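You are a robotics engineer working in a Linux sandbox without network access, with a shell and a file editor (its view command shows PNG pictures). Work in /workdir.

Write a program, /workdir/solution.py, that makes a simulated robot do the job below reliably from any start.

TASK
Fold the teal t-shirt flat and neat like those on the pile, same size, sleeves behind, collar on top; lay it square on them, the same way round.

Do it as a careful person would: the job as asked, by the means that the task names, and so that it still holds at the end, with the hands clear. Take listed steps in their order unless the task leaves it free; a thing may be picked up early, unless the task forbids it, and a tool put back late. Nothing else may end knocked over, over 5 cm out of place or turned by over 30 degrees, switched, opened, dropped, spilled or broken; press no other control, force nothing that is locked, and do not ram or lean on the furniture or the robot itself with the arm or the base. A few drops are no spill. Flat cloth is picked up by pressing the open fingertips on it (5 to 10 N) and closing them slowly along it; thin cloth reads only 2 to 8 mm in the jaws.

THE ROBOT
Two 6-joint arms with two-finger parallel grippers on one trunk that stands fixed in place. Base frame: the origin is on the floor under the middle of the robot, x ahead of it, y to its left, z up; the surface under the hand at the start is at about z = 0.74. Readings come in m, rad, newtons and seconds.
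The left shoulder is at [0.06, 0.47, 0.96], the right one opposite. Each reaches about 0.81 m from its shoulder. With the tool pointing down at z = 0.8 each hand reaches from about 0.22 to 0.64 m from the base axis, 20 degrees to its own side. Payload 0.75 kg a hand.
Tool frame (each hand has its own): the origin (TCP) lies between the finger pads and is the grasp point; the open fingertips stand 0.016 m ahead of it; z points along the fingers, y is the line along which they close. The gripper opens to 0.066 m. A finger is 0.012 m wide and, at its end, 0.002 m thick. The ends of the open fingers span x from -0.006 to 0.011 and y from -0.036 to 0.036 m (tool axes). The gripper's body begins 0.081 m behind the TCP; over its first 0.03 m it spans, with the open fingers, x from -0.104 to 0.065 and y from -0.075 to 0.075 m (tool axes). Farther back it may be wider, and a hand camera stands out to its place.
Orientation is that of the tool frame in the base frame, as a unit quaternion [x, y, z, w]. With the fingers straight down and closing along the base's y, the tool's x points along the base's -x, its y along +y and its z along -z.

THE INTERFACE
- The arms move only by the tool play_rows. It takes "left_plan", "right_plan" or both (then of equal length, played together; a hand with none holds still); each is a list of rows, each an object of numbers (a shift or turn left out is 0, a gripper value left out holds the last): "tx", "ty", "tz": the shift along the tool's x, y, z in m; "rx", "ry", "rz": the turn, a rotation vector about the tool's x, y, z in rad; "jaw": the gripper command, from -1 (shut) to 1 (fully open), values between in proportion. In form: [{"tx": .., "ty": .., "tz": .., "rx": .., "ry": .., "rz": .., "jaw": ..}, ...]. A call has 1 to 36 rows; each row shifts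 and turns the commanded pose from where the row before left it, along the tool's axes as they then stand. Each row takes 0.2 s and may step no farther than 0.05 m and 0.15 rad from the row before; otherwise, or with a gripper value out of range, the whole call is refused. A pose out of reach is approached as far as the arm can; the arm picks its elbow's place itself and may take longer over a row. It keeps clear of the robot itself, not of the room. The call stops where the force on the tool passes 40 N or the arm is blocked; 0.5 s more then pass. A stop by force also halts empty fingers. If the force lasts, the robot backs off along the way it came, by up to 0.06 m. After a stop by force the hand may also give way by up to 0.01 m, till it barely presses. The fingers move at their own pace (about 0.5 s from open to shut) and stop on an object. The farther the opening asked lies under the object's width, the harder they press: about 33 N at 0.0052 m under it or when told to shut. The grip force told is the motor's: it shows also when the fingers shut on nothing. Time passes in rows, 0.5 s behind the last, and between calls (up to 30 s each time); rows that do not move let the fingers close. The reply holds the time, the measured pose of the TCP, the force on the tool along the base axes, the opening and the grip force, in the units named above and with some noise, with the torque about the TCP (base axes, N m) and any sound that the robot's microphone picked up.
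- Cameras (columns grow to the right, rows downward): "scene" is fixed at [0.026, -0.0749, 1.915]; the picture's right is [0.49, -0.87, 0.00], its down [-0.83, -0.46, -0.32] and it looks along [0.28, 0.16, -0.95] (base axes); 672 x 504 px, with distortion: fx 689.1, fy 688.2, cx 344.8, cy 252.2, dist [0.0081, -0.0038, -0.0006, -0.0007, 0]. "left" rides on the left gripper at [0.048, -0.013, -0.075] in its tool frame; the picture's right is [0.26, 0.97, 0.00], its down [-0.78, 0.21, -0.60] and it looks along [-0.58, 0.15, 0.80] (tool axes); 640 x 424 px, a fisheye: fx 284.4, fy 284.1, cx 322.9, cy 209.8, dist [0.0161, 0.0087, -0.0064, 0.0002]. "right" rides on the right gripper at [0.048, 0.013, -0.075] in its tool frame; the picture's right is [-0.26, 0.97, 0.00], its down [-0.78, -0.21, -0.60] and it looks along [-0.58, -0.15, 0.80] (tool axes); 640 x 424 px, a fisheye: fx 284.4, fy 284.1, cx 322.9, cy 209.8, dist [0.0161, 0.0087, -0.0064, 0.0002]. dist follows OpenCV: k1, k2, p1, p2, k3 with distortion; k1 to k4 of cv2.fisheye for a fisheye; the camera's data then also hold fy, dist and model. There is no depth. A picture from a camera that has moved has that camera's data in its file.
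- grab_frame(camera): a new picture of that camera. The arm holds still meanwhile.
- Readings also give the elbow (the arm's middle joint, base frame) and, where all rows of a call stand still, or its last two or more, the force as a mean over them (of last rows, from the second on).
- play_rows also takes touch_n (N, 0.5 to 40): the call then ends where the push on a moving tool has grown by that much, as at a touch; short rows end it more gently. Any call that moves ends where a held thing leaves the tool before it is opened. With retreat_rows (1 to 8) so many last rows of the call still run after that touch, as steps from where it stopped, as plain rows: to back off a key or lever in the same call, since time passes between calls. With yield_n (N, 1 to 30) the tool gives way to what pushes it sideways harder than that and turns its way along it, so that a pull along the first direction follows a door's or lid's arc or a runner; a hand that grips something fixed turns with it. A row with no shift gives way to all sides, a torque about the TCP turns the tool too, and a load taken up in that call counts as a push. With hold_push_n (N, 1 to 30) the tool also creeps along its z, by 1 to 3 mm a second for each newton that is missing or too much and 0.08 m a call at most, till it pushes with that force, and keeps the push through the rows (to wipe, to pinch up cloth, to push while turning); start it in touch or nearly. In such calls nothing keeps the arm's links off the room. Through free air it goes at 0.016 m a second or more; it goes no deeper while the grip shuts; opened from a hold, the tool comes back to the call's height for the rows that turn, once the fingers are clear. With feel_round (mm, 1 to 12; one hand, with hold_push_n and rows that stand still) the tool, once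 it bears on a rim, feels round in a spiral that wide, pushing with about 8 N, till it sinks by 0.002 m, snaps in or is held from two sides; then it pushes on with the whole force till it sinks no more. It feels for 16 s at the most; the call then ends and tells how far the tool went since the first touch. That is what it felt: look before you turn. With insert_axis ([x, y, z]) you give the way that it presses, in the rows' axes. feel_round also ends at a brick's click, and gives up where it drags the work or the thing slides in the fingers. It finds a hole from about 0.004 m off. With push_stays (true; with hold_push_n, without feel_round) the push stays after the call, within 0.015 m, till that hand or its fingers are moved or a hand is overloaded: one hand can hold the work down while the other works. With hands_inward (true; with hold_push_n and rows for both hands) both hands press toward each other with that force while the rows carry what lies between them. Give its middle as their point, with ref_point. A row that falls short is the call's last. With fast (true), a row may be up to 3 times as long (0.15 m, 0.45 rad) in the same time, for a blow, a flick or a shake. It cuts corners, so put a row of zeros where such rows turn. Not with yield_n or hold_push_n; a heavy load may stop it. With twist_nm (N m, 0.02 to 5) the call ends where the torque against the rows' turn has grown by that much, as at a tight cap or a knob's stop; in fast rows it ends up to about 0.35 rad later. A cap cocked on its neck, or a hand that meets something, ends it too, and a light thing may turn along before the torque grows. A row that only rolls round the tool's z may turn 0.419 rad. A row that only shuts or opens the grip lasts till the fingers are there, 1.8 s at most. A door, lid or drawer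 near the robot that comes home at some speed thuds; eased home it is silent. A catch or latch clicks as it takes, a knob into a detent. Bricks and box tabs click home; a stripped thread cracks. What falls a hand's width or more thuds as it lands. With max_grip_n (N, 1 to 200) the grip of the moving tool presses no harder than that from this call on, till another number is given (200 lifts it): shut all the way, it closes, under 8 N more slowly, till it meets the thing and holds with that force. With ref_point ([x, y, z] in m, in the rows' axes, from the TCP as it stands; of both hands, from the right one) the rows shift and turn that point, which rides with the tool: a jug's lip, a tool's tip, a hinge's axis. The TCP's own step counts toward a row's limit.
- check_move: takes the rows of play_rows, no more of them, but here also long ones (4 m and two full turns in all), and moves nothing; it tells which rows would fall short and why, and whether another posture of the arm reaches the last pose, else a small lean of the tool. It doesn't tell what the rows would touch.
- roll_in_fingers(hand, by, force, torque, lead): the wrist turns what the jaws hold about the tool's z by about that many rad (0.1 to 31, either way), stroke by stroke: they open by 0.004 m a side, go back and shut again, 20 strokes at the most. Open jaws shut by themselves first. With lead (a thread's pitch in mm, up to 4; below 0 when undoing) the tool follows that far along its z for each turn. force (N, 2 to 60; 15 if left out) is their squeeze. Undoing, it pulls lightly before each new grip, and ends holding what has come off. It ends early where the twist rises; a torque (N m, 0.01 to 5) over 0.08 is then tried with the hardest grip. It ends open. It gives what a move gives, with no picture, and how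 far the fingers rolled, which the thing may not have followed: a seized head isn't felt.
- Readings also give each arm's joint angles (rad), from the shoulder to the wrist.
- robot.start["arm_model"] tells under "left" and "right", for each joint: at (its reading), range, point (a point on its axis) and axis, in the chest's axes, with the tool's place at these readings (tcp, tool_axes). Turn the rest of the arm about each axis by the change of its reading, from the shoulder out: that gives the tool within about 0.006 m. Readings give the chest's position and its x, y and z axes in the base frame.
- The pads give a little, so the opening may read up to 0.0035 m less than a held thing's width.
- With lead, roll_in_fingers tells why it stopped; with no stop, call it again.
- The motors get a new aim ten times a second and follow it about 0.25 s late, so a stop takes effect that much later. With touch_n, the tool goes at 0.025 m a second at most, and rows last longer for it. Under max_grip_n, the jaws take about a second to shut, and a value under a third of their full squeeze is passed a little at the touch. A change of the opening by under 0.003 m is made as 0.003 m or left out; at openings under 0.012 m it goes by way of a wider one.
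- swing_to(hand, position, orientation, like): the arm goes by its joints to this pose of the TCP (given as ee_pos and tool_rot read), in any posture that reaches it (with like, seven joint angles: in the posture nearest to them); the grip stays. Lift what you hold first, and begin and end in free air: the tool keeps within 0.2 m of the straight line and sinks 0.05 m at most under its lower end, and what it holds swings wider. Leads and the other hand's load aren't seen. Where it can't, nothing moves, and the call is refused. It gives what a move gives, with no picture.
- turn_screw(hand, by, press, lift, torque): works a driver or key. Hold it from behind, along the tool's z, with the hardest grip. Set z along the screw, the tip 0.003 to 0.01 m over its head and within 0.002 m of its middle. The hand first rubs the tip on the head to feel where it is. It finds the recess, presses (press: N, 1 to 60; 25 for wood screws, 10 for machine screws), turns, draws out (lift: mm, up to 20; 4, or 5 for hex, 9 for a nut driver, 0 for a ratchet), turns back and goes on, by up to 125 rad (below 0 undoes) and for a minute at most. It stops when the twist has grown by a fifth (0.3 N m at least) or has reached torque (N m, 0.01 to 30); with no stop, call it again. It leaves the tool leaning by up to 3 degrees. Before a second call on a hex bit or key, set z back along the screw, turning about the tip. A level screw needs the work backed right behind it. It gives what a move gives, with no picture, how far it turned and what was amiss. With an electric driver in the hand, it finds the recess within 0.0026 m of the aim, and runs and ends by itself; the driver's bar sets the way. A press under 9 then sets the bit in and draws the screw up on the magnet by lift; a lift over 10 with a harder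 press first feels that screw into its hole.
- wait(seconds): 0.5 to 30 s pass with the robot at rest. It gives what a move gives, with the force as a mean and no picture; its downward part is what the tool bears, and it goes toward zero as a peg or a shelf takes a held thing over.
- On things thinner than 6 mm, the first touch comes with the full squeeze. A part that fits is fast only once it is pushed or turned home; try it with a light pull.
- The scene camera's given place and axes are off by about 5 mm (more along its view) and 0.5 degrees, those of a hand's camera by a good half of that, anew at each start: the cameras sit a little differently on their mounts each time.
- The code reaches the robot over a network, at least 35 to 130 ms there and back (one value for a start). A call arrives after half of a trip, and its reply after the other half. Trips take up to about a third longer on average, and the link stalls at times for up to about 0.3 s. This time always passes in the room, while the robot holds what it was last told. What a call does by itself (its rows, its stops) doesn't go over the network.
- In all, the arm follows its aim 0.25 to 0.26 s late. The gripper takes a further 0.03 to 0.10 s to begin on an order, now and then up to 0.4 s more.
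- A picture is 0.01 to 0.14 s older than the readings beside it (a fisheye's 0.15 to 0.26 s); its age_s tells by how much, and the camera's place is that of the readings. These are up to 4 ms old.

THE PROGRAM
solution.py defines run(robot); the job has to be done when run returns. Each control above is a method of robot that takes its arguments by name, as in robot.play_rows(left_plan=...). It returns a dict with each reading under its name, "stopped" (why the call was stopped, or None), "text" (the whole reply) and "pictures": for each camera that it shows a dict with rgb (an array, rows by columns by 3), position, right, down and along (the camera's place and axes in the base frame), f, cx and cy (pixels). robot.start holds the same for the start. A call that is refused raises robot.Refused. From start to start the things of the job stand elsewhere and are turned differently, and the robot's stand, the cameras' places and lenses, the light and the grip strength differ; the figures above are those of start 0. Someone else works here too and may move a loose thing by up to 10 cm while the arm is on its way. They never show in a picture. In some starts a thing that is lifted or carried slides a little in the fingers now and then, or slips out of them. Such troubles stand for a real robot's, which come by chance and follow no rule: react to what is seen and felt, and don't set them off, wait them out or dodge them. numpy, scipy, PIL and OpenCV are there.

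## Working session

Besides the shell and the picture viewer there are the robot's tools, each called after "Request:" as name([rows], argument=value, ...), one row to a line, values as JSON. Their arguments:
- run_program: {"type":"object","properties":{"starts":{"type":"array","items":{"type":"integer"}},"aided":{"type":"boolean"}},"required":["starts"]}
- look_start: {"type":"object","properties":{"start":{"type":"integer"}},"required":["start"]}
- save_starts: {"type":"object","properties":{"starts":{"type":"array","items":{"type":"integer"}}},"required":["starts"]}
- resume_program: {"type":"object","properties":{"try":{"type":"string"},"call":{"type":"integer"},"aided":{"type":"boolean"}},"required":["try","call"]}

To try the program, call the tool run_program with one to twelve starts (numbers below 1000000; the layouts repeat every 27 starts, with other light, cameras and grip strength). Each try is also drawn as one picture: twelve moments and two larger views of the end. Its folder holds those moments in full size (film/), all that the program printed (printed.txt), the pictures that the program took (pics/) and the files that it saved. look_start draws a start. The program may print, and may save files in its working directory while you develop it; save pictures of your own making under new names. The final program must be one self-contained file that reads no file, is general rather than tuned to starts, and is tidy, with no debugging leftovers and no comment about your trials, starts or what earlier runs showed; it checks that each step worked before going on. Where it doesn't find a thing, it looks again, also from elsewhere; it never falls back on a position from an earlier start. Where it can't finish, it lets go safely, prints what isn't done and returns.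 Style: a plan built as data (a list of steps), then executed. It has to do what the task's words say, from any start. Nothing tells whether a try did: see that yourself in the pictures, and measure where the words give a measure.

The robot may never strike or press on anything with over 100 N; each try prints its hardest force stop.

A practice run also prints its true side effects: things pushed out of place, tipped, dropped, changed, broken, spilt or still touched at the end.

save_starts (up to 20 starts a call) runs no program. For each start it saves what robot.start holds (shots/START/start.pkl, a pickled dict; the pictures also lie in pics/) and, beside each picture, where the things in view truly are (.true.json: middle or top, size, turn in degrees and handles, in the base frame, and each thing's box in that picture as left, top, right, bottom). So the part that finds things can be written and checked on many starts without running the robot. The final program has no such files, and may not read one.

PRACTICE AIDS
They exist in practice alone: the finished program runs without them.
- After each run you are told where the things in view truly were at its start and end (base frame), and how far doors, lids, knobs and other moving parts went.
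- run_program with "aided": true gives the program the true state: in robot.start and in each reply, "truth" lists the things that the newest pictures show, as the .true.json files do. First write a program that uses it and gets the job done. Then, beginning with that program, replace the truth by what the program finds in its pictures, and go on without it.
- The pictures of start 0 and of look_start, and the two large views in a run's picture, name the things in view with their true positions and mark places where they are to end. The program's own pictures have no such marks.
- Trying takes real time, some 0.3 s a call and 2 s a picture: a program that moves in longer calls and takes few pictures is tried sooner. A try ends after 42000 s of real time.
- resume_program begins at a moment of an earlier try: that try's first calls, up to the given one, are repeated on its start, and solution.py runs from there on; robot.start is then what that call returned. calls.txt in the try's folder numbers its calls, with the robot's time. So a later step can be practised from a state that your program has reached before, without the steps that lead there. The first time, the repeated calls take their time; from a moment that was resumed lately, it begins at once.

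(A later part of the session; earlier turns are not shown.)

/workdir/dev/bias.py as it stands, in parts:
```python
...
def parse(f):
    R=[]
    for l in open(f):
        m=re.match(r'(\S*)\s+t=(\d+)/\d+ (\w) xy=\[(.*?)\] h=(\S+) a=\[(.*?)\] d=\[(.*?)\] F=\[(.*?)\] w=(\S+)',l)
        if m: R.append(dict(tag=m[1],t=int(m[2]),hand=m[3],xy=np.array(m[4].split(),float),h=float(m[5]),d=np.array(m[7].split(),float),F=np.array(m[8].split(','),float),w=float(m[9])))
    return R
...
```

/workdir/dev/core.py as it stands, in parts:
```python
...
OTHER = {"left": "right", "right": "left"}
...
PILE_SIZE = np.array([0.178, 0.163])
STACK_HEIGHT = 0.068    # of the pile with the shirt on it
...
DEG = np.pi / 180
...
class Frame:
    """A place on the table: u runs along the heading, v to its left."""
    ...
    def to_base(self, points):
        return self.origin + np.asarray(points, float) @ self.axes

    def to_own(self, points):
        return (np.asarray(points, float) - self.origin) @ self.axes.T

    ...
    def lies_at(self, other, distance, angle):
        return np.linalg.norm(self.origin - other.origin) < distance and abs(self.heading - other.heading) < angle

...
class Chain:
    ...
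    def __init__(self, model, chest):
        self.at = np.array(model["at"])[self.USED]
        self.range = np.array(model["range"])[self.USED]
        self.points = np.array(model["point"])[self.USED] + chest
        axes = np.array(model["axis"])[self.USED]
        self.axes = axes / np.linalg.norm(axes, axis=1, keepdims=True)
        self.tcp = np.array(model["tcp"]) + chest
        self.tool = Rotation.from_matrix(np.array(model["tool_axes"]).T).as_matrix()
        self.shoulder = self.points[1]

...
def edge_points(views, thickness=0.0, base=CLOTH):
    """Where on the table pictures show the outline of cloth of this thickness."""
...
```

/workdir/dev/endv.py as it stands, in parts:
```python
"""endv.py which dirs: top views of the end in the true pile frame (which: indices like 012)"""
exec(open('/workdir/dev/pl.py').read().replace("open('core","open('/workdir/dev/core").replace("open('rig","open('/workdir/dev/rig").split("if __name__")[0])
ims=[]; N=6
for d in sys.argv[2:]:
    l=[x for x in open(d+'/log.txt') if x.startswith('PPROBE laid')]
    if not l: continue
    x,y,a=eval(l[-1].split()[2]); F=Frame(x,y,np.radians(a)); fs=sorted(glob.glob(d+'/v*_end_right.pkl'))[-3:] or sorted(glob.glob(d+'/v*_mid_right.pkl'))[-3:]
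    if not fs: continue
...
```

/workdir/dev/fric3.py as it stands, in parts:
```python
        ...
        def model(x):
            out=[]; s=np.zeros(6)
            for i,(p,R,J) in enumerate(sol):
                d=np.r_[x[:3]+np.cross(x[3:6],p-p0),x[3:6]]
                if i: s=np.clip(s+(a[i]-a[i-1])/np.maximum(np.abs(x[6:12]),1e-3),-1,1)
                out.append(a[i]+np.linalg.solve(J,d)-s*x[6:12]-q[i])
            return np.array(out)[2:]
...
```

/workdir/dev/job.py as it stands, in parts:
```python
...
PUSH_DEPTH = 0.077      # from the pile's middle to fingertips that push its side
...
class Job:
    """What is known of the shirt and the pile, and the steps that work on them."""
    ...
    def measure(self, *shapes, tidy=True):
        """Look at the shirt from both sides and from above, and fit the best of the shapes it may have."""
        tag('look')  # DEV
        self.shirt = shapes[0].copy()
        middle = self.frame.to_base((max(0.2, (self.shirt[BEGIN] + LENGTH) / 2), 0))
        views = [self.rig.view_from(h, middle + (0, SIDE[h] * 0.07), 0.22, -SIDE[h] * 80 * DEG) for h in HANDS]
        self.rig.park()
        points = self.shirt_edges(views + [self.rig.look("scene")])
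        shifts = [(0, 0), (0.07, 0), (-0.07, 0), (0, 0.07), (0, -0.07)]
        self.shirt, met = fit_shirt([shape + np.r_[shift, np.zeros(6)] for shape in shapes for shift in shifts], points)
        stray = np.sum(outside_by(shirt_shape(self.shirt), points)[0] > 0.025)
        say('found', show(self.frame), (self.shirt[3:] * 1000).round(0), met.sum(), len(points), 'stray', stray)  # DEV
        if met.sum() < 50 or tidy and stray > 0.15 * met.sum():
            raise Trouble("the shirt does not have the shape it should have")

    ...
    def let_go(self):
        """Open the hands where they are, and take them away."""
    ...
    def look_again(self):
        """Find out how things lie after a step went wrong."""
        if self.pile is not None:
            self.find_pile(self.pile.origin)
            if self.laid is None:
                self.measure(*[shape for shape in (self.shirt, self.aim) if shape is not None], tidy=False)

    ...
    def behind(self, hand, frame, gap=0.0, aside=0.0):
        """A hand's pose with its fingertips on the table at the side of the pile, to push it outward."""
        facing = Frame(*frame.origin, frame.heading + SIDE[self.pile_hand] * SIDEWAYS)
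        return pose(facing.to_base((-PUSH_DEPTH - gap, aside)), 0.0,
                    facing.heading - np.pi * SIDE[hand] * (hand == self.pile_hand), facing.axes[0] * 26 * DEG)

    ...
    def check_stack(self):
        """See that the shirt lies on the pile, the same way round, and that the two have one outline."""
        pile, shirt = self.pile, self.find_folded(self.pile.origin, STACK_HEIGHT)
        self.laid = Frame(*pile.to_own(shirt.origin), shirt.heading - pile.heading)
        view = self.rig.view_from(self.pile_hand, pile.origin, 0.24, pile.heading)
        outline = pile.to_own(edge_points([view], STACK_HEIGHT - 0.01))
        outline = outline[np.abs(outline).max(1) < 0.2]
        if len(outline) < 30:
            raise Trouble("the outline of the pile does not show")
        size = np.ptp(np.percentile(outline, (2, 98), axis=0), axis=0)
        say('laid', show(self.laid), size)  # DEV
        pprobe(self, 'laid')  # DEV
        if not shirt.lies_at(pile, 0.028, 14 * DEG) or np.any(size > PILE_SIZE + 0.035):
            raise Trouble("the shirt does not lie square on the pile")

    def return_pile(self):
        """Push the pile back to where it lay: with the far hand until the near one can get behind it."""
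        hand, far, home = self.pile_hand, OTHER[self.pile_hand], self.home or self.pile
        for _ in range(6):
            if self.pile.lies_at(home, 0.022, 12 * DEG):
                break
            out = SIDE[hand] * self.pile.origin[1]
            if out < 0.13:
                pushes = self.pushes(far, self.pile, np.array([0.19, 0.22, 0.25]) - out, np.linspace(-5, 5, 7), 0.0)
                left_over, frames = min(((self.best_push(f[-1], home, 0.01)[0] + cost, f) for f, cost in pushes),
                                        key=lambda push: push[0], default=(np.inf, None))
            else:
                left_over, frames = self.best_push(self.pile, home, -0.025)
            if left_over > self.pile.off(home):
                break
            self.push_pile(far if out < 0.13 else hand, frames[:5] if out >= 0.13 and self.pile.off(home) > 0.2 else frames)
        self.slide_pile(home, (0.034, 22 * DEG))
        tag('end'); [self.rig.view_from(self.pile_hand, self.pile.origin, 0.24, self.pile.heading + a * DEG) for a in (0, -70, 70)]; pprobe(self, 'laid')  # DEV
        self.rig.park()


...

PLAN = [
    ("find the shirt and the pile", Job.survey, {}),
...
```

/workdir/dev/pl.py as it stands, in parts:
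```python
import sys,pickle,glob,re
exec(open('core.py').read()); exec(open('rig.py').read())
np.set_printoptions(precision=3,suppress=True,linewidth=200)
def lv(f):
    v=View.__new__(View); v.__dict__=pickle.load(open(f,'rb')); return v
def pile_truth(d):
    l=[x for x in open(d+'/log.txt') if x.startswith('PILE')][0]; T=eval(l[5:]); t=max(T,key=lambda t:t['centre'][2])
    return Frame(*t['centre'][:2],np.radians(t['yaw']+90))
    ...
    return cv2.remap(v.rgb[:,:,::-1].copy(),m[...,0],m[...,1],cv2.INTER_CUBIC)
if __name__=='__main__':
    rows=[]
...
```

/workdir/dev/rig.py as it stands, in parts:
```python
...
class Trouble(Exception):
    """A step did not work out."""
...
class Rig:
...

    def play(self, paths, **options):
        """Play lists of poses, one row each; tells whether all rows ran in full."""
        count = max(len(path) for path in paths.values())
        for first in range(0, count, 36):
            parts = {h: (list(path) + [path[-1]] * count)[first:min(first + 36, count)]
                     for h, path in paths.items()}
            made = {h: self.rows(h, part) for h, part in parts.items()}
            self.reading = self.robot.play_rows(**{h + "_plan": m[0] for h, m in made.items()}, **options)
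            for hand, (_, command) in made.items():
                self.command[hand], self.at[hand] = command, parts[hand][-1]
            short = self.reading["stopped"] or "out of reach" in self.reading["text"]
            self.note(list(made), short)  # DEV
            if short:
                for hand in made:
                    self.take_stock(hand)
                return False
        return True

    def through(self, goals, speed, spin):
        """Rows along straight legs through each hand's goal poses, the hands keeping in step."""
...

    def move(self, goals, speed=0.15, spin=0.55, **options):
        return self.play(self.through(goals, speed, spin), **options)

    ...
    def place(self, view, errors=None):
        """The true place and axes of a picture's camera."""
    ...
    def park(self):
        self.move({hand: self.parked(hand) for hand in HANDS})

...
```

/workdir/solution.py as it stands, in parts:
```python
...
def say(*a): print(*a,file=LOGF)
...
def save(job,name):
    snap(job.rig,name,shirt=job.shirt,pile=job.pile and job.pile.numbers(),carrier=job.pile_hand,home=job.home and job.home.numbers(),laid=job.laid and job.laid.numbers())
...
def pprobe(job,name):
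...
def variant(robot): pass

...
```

```bash
cd /workdir/dev; python3 - <<'EOF'
s=open('job.py').read()
def rep(a,b,n=1):
    global s
    assert s.count(a)==n,(a,s.count(a)); s=s.replace(a,b)
rep('''"""A hand's pose with its fingertips on the table at the side of the pile, to push it outward."""''','''"""A hand's pose with its fingertips low at the side of the pile, to push it outward."""''')
rep("facing.to_base((-PUSH_DEPTH - gap, aside)), 0.0,","facing.to_base((-PUSH_DEPTH - gap, aside)), 0.003,")
rep('''        if not shirt.lies_at(pile, 0.028, 14 * DEG) or np.any(size > PILE_SIZE + 0.035):
            raise Trouble("the shirt does not lie square on the pile")
''','''        self.rig.park()
        if not shirt.lies_at(pile, 0.025, 12 * DEG) or np.any(size > PILE_SIZE + 0.03):
            raise Trouble("the shirt does not lie square on the pile")
''')
rep('''        hand, far, home = self.pile_hand, OTHER[self.pile_hand], self.home or self.pile
''','''        if self.home is None:
            return
        hand, far, home = self.pile_hand, OTHER[self.pile_hand], self.home
''')
rep('''pprobe(self, 'laid')  # DEV
        self.rig.park()


''','''pprobe(self, 'laid')  # DEV


''')
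i=s.index("PLAN = [")
s=s[:i]+'''LET_GO = ("let go", Job.let_go, {})
PUT_BACK = ("put the pile back in its place", Job.return_pile, {})
PLAN = [
    ("find the shirt and the pile", Job.survey, {}),
    ("make room for the folding", Job.make_room, {}),
    ("fold the side by the pile", Job.fold_side, {"by_pile": True, "hinges": (0.088, 0.071), "within": 0.014}),
    ("fold the other side", Job.fold_side, {"by_pile": False, "hinges": (0.082, 0.074), "within": 0.025}),
    ("fold the shirt in half", Job.fold_in_half, {}),
    ("turn it the pile's way round", Job.turn_round, {}),
    ("bring the pile up to it", Job.fetch_pile, {}),
    ("lay it on the pile", Job.lay_on_pile, {}),
    ("have it lie square", Job.check_stack, {}),
    PUT_BACK,
    ("leave the shirt lying square", Job.check_stack, {}),
]
ATTEMPTS = 4


def carry_out(job, name, action, arguments):
    """Do one step; where it goes wrong, let go, look again and repeat it. Tells whether it was done."""
    for attempt in range(ATTEMPTS):
        say('=====', name, attempt)  # DEV
        try:
            if attempt:
                job.let_go()
                job.look_again()
            job.aim = None
            action(job, **arguments)
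            save(job, action.__name__ + str(arguments.get('by_pile', '')) + 'End' * name.startswith('leave'))  # DEV
            return True
        except (Trouble, job.rig.robot.Refused, ValueError, IndexError) as trouble:
            print(f"Trying to {name}: {trouble}.")
            say('TROUBLE', trouble)  # DEV
    return False


def run(robot):
    job, undone = Job(robot), list(PLAN)
    variant(robot)  # DEV
    while undone and carry_out(job, *undone[0]):
        undone.pop(0)
    if not undone:
        print("The shirt lies folded on the pile.")
        return
    carry_out(job, *LET_GO)
    if PUT_BACK in undone and carry_out(job, *PUT_BACK):
        undone.remove(PUT_BACK)
    carry_out(job, *LET_GO)
    print("Not done: " + "; ".join(name for name, _, _ in undone) + ".")
'''
open('job.py','w').write(s)
s=open('rig.py').read()
rep("def play(self, paths, **options):","def play(self, paths):")
rep("for h, m in made.items()}, **options)","for h, m in made.items()})")
rep('''    def move(self, goals, speed=0.15, spin=0.55, **options):
        return self.play(self.through(goals, speed, spin), **options)''','''    def move(self, goals, speed=0.15, spin=0.55):
        return self.play(self.through(goals, speed, spin))''')
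open('rig.py','w').write(s)
s=open('core.py').read()
rep('''        self.range = np.array(model["range"])[self.USED]\n''','')
s='''"""Fold the teal t-shirt and lay it square on the pile.

The sides are folded over the back and the shoulders onto the hem. Both hands have to reach the
pile to lay the shirt on it, so the pile is slid in front of the robot and then pushed back to
its place. PLAN, at the end of the file, lists the steps.
"""
'''+s
open('core.py','w').write(s)
EOF
cat > final.py <<'EOF'
import re,ast
s=''.join(open('/workdir/dev/'+f).read() for f in ('core.py','rig.py','job.py'))
s=''.join(l for l in s.splitlines(True) if not l.rstrip().endswith('# DEV'))
open('/workdir/solution.py','w').write(s)
t=ast.parse(s)
import builtins,collections
defs=set(); uses=collections.Counter()
for n in ast.walk(t):
    if isinstance(n,(ast.FunctionDef,ast.ClassDef)): defs.add(n.name)
    if isinstance(n,ast.Name): (defs.add(n.id) if isinstance(n.ctx,ast.Store) else uses.update([n.id]))
    if isinstance(n,ast.Attribute): (defs.add(n.attr) if isinstance(n.ctx,ast.Store) else uses.update([n.attr]))
    if isinstance(n,ast.arg): defs.add(n.arg)
    if isinstance(n,ast.alias): defs.add(n.asname or n.name)
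    if isinstance(n,ast.ExceptHandler) and n.name: defs.add(n.name)
names={n.id for n in ast.walk(t) if isinstance(n,ast.Name)}
print('unused',sorted(d for d in defs if not uses[d])); print('undefined',sorted(n for n in names if n not in defs and not hasattr(builtins,n)))
print(len(s.splitlines()),'lines; longest',max(map(len,s.splitlines())), '; over 120:',[i+1 for i,l in enumerate(s.splitlines()) if len(l)>120])
EOF
python3 final.py; cd ../runs; cat > /tmp/sz.py <<'EOF'
exec(open('/workdir/dev/pl.py').read().replace("open('core","open('/workdir/dev/core").replace("open('rig","open('/workdir/dev/rig").split("if __name__")[0])
for d in sys.argv[1:]:
    L=open(d+'/log.txt').read(); fs=sorted(glob.glob(d+'/v*_end_right.pkl'))
    if not fs: continue
    x,y,a=eval([l for l in L.split('\n') if l.startswith('PPROBE laid')][-1].split()[2]); F=Frame(x,y,np.radians(a))
    o=F.to_own(edge_points([lv(fs[-3])],STACK_HEIGHT-0.01)); o=o[np.abs(o).max(1)<0.2]
    print(d,(x,y,a),len(o),np.ptp(np.percentile(o,(2,98),axis=0),axis=0),re.findall(r'\nlaid .*(\[.*\])',L)[0])
EOF
python3 /tmp/sz.py 068_start* 063_start2{74,77,91,70}
```

```text
unused ['_', '__init__', 'run']
undefined []
1256 lines; longest 125 ; over 120: [676, 844, 874, 1050, 1051, 1106, 1206]
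068_start298 (0.442, -0.392, -31.0) 143 [0.18  0.171] [0.184 0.179]
068_start299 (0.518, -0.3, -9.0) 127 [0.181 0.159] [0.186 0.164]
068_start302 (0.364, -0.351, 21.0) 132 [0.175 0.172] [0.176 0.174]
068_start303 (0.383, -0.393, 29.0) 134 [0.177 0.175] [0.18  0.184]
068_start305 (0.392, -0.338, -13.0) 137 [0.181 0.172] [0.181 0.176]
068_start306 (0.588, -0.273, 26.0) 131 [0.184 0.172] [0.174 0.178]
068_start307 (0.405, -0.419, -14.0) 125 [0.176 0.156] [0.176 0.156]
068_start308 (0.376, -0.409, 2.0) 135 [0.177 0.175] [0.177 0.183]
068_start310 (0.504, -0.491, 2.0) 130 [0.183 0.173] [0.182 0.178]
068_start312 (0.448, -0.257, -5.0) 132 [0.189 0.156] [0.19  0.156]
068_start314 (0.458, -0.365, -7.0) 130 [0.182 0.153] [0.185 0.16 ]
068_start323 (0.332, -0.526, -13.0) 127 [0.179 0.162] [0.183 0.165]
063_start274 (0.348, -0.248, -15.0) 142 [0.185 0.195] [0.187 0.191]
063_start277 (0.402, -0.5, 34.0) 151 [0.199 0.184] [0.201 0.186]
063_start291 (0.451, -0.44, -18.0) 141 [0.188 0.195] [0.185 0.205]
063_start270 (0.456, -0.307, 7.0) 139 [0.187 0.187] [0.191 0.195]
```

```bash
cd /workdir; wc -l solution.py; sed -n 1,330p solution.py
```

```text
1256 solution.py
"""Fold the teal t-shirt and lay it square on the pile.

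The sides are folded over the back and the shoulders onto the hem. Both hands have to reach the
pile to lay the shirt on it, so the pile is slid in front of the robot and then pushed back to
its place. PLAN, at the end of the file, lists the steps.
"""
import itertools

import numpy as np
import cv2
from scipy.spatial.transform import Rotation

HANDS = ("left", "right")
SIDE = {"left": 1.0, "right": -1.0}
OTHER = {"left": "right", "right": "left"}
TABLE = 0.74            # height of the table top
CLOTH = TABLE + 0.003   # height of the edge of a flat garment
PILE_HEIGHT = 0.04
PILE_SIZE = np.array([0.178, 0.163])
STACK_HEIGHT = 0.068    # of the pile with the shirt on it
PILE_EDGE = TABLE + PILE_HEIGHT - 0.01   # height at which the pile's outline is seen
TIP = 0.016             # the fingertips stand this far ahead of the TCP
FULL_OPENING = 0.066
DEG = np.pi / 180


def mirrored(half):
    return np.array(half + [(u, -v) for u, v in half[::-1]])


# Outlines as (toward the collar, sideways): the open t-shirt from its hem, a folded one from its middle.
SHIRT = mirrored([(0.0, 0.1345), (0.2065, 0.1345), (0.1905, 0.173), (0.264, 0.2175), (0.2915, 0.175),
                  (0.3215, 0.115), (0.3465, 0.058), (0.357, 0.046), (0.3465, 0.025), (0.343, 0.008)])
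FOLDED = mirrored([(-0.085, 0.055), (-0.07, 0.069), (0.0, 0.076), (0.062, 0.077), (0.074, 0.052),
                   (0.085, 0.041), (0.076, 0.02)])
DISC = np.array([-0.038, 0.013])   # the yellow disc of the print on a folded shirt


# ---------------------------------------------------------------- geometry

def turn(vector):
    """Rotation matrix of a rotation vector."""
    return cv2.Rodrigues(np.asarray(vector, float))[0]


def turn_of(matrix):
    """Rotation vector of a rotation matrix."""
    return Rotation.from_matrix(matrix).as_rotvec()


def unit(angle):
    return np.array([np.cos(angle), np.sin(angle)])


class Frame:
    """A place on the table: u runs along the heading, v to its left."""

    def __init__(self, x, y, heading):
        self.origin, self.heading = np.array([x, y], float), float(heading)
        self.axes = np.array([unit(heading), unit(heading + np.pi / 2)])

    def to_base(self, points):
        return self.origin + np.asarray(points, float) @ self.axes

    def to_own(self, points):
        return (np.asarray(points, float) - self.origin) @ self.axes.T

    def numbers(self):
        return np.r_[self.origin, self.heading]

    def toward(self, other, share):
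        return Frame(*(self.numbers() + share * (other.numbers() - self.numbers())))

    def lies_at(self, other, distance, angle):
        return np.linalg.norm(self.origin - other.origin) < distance and abs(self.heading - other.heading) < angle

    def off(self, other):
        """About how far the edges of a folded shirt in this frame lie from those of one in the other."""
        return np.hypot(np.linalg.norm(self.origin - other.origin), 0.1 * (self.heading - other.heading))

    def grid(self, half_length, half_width, step):
        """Points of the table around the origin, by rows and columns."""
        u, v = np.arange(-half_length, half_length, step), np.arange(-half_width, half_width, step)
        return self.to_base(np.stack(np.meshgrid(u, v, indexing="ij"), -1))


def stages(start, stops):
    """Frames from a start through some stops, each leg in four parts."""
    return [start] + [a.toward(b, share) for a, b in zip([start] + stops, stops) for share in (0.25, 0.5, 0.75, 1)]


def outside_by(polygon, points):
    """Signed distance of points from a clockwise polygon (positive outside), and its gradient."""
    points, sides = np.reshape(points, (-1, 2)), np.roll(polygon, -1, 0) - polygon
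    rel = points[:, None] - polygon
    along = np.clip((rel * sides).sum(-1) / (sides * sides).sum(-1), 0, 1)
    off = rel - along[..., None] * sides
    nearest = (off * off).sum(-1).argmin(1)
    off, side = off[np.arange(len(points)), nearest], sides[nearest]
    sign = np.where(side[:, 0] * off[:, 1] > side[:, 1] * off[:, 0], 1.0, -1.0)
    distance = (np.linalg.norm(off, axis=1) + 1e-9) * sign
    return distance, off / distance[:, None]


# ---------------------------------------------------------------- arms

class Chain:
    """Kinematics of one arm's six turning joints, in the base frame."""
    USED = [0, 1, 3, 4, 5, 6]

    def __init__(self, model, chest):
        self.at = np.array(model["at"])[self.USED]
        self.points = np.array(model["point"])[self.USED] + chest
        axes = np.array(model["axis"])[self.USED]
        self.axes = axes / np.linalg.norm(axes, axis=1, keepdims=True)
        self.tcp = np.array(model["tcp"]) + chest
        self.tool = Rotation.from_matrix(np.array(model["tool_axes"]).T).as_matrix()
        self.shoulder = self.points[1]

    def solve(self, q):
        """TCP, tool axes and Jacobian at these joint angles."""
        rot, shift, axes, points = np.eye(3), np.zeros(3), [], []
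        for axis, point, angle in zip(self.axes, self.points, q - self.at):
            axes.append(rot @ axis)
            points.append(rot @ point + shift)
            rot = rot @ turn(axis * angle)
            shift = points[-1] - rot @ point
        tcp, axes = rot @ self.tcp + shift, np.array(axes)
        return tcp, rot @ self.tool, np.hstack([np.cross(axes, tcp - np.array(points)), axes]).T

    def forward(self, q):
        return self.solve(q)[:2]

    def inverse(self, position, axes, q):
        """Joint angles near q for a pose, or None."""
        q = np.array(q, float)
        for _ in range(30):
            tcp, rot, jacobian = self.solve(q)
            error = np.r_[position - tcp, turn_of(axes @ rot.T)]
            if np.abs(error).max() < 1e-4:
                return q
            step = np.linalg.solve(jacobian.T @ jacobian + 1e-6 * np.eye(6), jacobian.T @ error)
            q += step * min(1.0, 0.4 / np.abs(step).max())
        return None


# ---------------------------------------------------------------- cameras

class View:
    """One picture with the place and axes (rows: right, down, along) of its camera."""

    def __init__(self, name, picture, joints=None):
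        self.name, self.joints, self.rgb = name, joints, np.asarray(picture["rgb"])
        self.position = np.array(picture["position"], float)
        self.axes = Rotation.from_matrix([picture[k] for k in ("right", "down", "along")]).as_matrix()
        self.told = (self.position, self.axes)
        self.focal = np.array([picture["f"], picture.get("fy", picture["f"])])
        self.centre = np.array([picture["cx"], picture["cy"]])
        self.dist = np.array(picture.get("dist", np.zeros(5)), float)
        self.fisheye = picture.get("model") == "fisheye"

    def _bend(self, angle):
        k, a2 = self.dist, angle * angle
        return 1 + a2 * (k[0] + a2 * (k[1] + a2 * (k[2] + a2 * k[3])))

    def _distort(self, xy):
        k, x, y = self.dist, xy[..., 0], xy[..., 1]
        r2 = x * x + y * y
        gain = 1 + r2 * (k[0] + r2 * (k[1] + r2 * k[4]))
        return np.stack([x * gain + 2 * k[2] * x * y + k[3] * (r2 + 2 * x * x),
                         y * gain + k[2] * (r2 + 2 * y * y) + 2 * k[3] * x * y], -1)

    def pixels(self, points):
        own = (np.asarray(points, float) - self.position) @ self.axes.T
        if self.fisheye:
            radius = np.linalg.norm(own[..., :2], axis=-1, keepdims=True) + 1e-9
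            angle = np.minimum(np.arctan2(radius, own[..., 2:]), 1.6)
            flat = own[..., :2] * angle * self._bend(angle) / radius
        else:
            flat = self._distort(np.clip(own[..., :2] / np.maximum(own[..., 2:], 1e-3), -1.5, 1.5))
        return flat * self.focal + self.centre

    def rays(self, pixels):
        """Unit rays of pixels, in the camera's own axes."""
        seen = (np.asarray(pixels, float) - self.centre) / self.focal
        if self.fisheye:
            radius = np.linalg.norm(seen, axis=-1, keepdims=True) + 1e-9
            angle = radius
            for _ in range(5):
                angle = radius / self._bend(angle)
            return np.concatenate([seen / radius * np.sin(angle), np.cos(angle)], -1)
        flat = seen
        for _ in range(5):
            flat = flat + seen - self._distort(flat)
        rays = np.concatenate([flat, np.ones_like(flat[..., :1])], -1)
        return rays / np.linalg.norm(rays, axis=-1, keepdims=True)


def shown_at(view, mask, grid, height):
    """What a mask of the picture holds at a grid of points on a level."""
    pixels = view.pixels(np.dstack([grid, np.full(grid.shape[:2], height)])).astype(np.float32)
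    return cv2.remap(mask.astype(np.uint8), pixels[..., 0], pixels[..., 1], cv2.INTER_NEAREST) > 0


def meet_level(position, axes, rays, height):
    """Where a camera's rays meet a level plane, and how far off that is."""
    rays = rays @ axes
    reach = (height - position[2]) / np.minimum(rays[..., 2], -0.05)
    return position[:2] + reach[..., None] * rays[..., :2], reach


def colours(rgb):
    """Masks of a picture's teal cloth, the yellow and red of its print and the table; and its teal-ness."""
    red, green, blue = cv2.GaussianBlur(rgb.astype(np.float32), (0, 0), 0.8).transpose(2, 0, 1)
    teal = (np.minimum(green, blue) - red > 0.14 * (np.maximum(green, blue) + 25)) & (blue < 1.3 * green)
    teal = cv2.morphologyEx(teal.astype(np.uint8), cv2.MORPH_OPEN, np.ones((3, 3))) > 0
    level = np.median(green[teal]) if teal.any() else 120.0
    bright = (green > 0.92 * level) | (green > 0.65 * level) & (red > 1.1 * blue)
    table = ~teal & bright & (blue > 0.55 * red) & (green > 0.75 * red)
    cast = np.median(blue[table] / green[table]) if table.any() else 0.88
    return {"teal": teal, "red": (red > 1.5 * green + 10) & (blue > 0.7 * green),
            "yellow": (blue < 0.86 * cast * green - 6) & (red > 0.9 * green) & (red < 1.3 * green),
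            "table": table, "tealness": (green + blue) / 2 - red}


def cloth_edges(view, spacing=4):
    """Pixels (to a fraction) where cloth borders on bare table, and the way out from each."""
    seen = colours(view.rgb)
    beside = cv2.dilate(seen["teal"].astype(np.uint8), np.ones((41, 41))) > 0
    cloth = cv2.morphologyEx((seen["teal"] | seen["red"] & beside).astype(np.uint8), cv2.MORPH_CLOSE, np.ones((5, 5)))
    found, steps = [np.zeros((0, 4))], np.arange(-4.0, 7.1, 0.5)
    for contour in cv2.findContours(cloth, cv2.RETR_EXTERNAL, cv2.CHAIN_APPROX_NONE)[0]:
        line = contour[:, 0].astype(np.float32)
        if len(line) < 60:
            continue
        ahead = np.roll(line, -4, 0) - np.roll(line, 4, 0)
        normal = np.c_[-ahead[:, 1], ahead[:, 0]] / (np.linalg.norm(ahead, axis=1, keepdims=True) + 1e-6)
        line, normal = line[::spacing], normal[::spacing]
        probes = (line[:, None] + steps[:, None] * normal[:, None]).astype(np.float32)
        profile, on_table, on_cloth = (
            cv2.remap(image.astype(np.float32), probes[..., 0], probes[..., 1], cv2.INTER_LINEAR)
            for image in (seen["tealness"], seen["table"], cloth))
        profile = np.abs(profile[:, :17] - profile[:, 15:18].mean(1, keepdims=True))
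        within = np.clip(0.5 + (profile - profile[:, :3].mean(1, keepdims=True) / 2) / 12, 0, 1)
        offset = steps[0] - 0.25 + 0.5 * within.sum(1)
        good = (on_table[:, -6:].min(1) > 0.5) & (on_cloth[:, :3].min(1) > 0.5)
        found.append(np.c_[line + offset[:, None] * normal, normal][good])
    return np.hsplit(np.vstack(found), 2)


def edge_points(views, thickness=0.0, base=CLOTH):
    """Where on the table pictures show the outline of cloth of this thickness."""
    found = []
    for view in views:
        pixels, normals = cloth_edges(view)
        points, along = (meet_level(view.position, view.axes, view.rays(p), base)[0]
                         for p in (pixels, pixels + normals[:, ::-1] * (1, -1)))
        out = (along - points)[:, ::-1] * (1, -1)
        out /= np.linalg.norm(out, axis=1, keepdims=True) + 1e-9
        slant = (points - view.position[:2]) / (view.position[2] - base)
        facing_away = (out * slant).sum(1, keepdims=True) > 0
        found.append(points - slant * thickness * np.where(facing_away, 0.85, 0.3))
    return np.vstack(found)


# ---------------------------------------------------------------- moving

class Trouble(Exception):
    """A step did not work out."""


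XY, Z, HEADING, LEAN, OPENING, PUSH = slice(0, 2), 2, 3, slice(4, 6), 6, 7
PARTS = {"xy": XY, "height": Z, "heading": HEADING, "lean": LEAN, "opening": OPENING, "push": PUSH}
STIFFNESS = np.array([240.0, 240, 240, 130, 130, 100])   # of the joints, N m / rad
MOST_LEAN = 49 * DEG    # beyond it the wrist straightens and loses a freedom
DOWN = np.diag([-1.0, 1.0, -1.0])


def pose(xy, height, heading=0.0, lean=(0.0, 0.0), opening=FULL_OPENING):
    """A hand's pose: the point between the fingertips, its height over the table, the heading
    (square to the closing line), the way and angle by which the fingers point off the vertical,
    the opening, and the downward push."""
    return np.array([*xy, height, heading, *lean, opening, 0.0], float)


def changed(p, **parts):
    p = p.copy()
    for name, value in parts.items():
        p[PARTS[name]] = value
    return p


def tool_axes(p):
    return turn([p[LEAN][1], -p[LEAN][0], 0]) @ turn([0, 0, p[HEADING]]) @ DOWN


def tips_from_tcp(axes):
    """From the TCP to the point between the fingertips, at the height of their lower corners."""
    return TIP * axes[:, 2] + [0, 0, min(0.011 * axes[2, 0], -0.006 * axes[2, 0]) - TABLE]


def tcp_of(p):
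    return p[:3] - tips_from_tcp(tool_axes(p))


def drawn_back(p, distance):
    """The pose moved back along the fingers."""
    return p - np.r_[distance * tool_axes(p)[:, 2], np.zeros(5)]


class Rig:
    """The robot, commanded in true poses: its joint and camera errors are allowed for."""

    def __init__(self, robot):
        self.robot, self.reading = robot, robot.start
        chest = np.array(robot.start["chest position"], float)
        self.chain = {h: Chain(robot.start["arm_model"][h], chest) for h in HANDS}
        self.errors = {"left": np.zeros(12), "right": np.zeros(12), "scene": np.zeros(6)}
        self.mount, self.command, self.at = {}, {}, {}
        for hand in HANDS:
            view = View(hand, robot.start["pictures"][hand])
            tcp, axes = self.read_pose(hand)
            self.mount[hand] = (axes.T @ (view.position - tcp), view.axes @ axes)
            self.at[hand] = pose((0, 0), 0)
            self.take_stock(hand)

    def read_pose(self, hand):
        return (np.array(self.reading[hand + "_ee_pos"], float),
                Rotation.from_quat(self.reading[hand + "_tool_rot"]).as_matrix())
```

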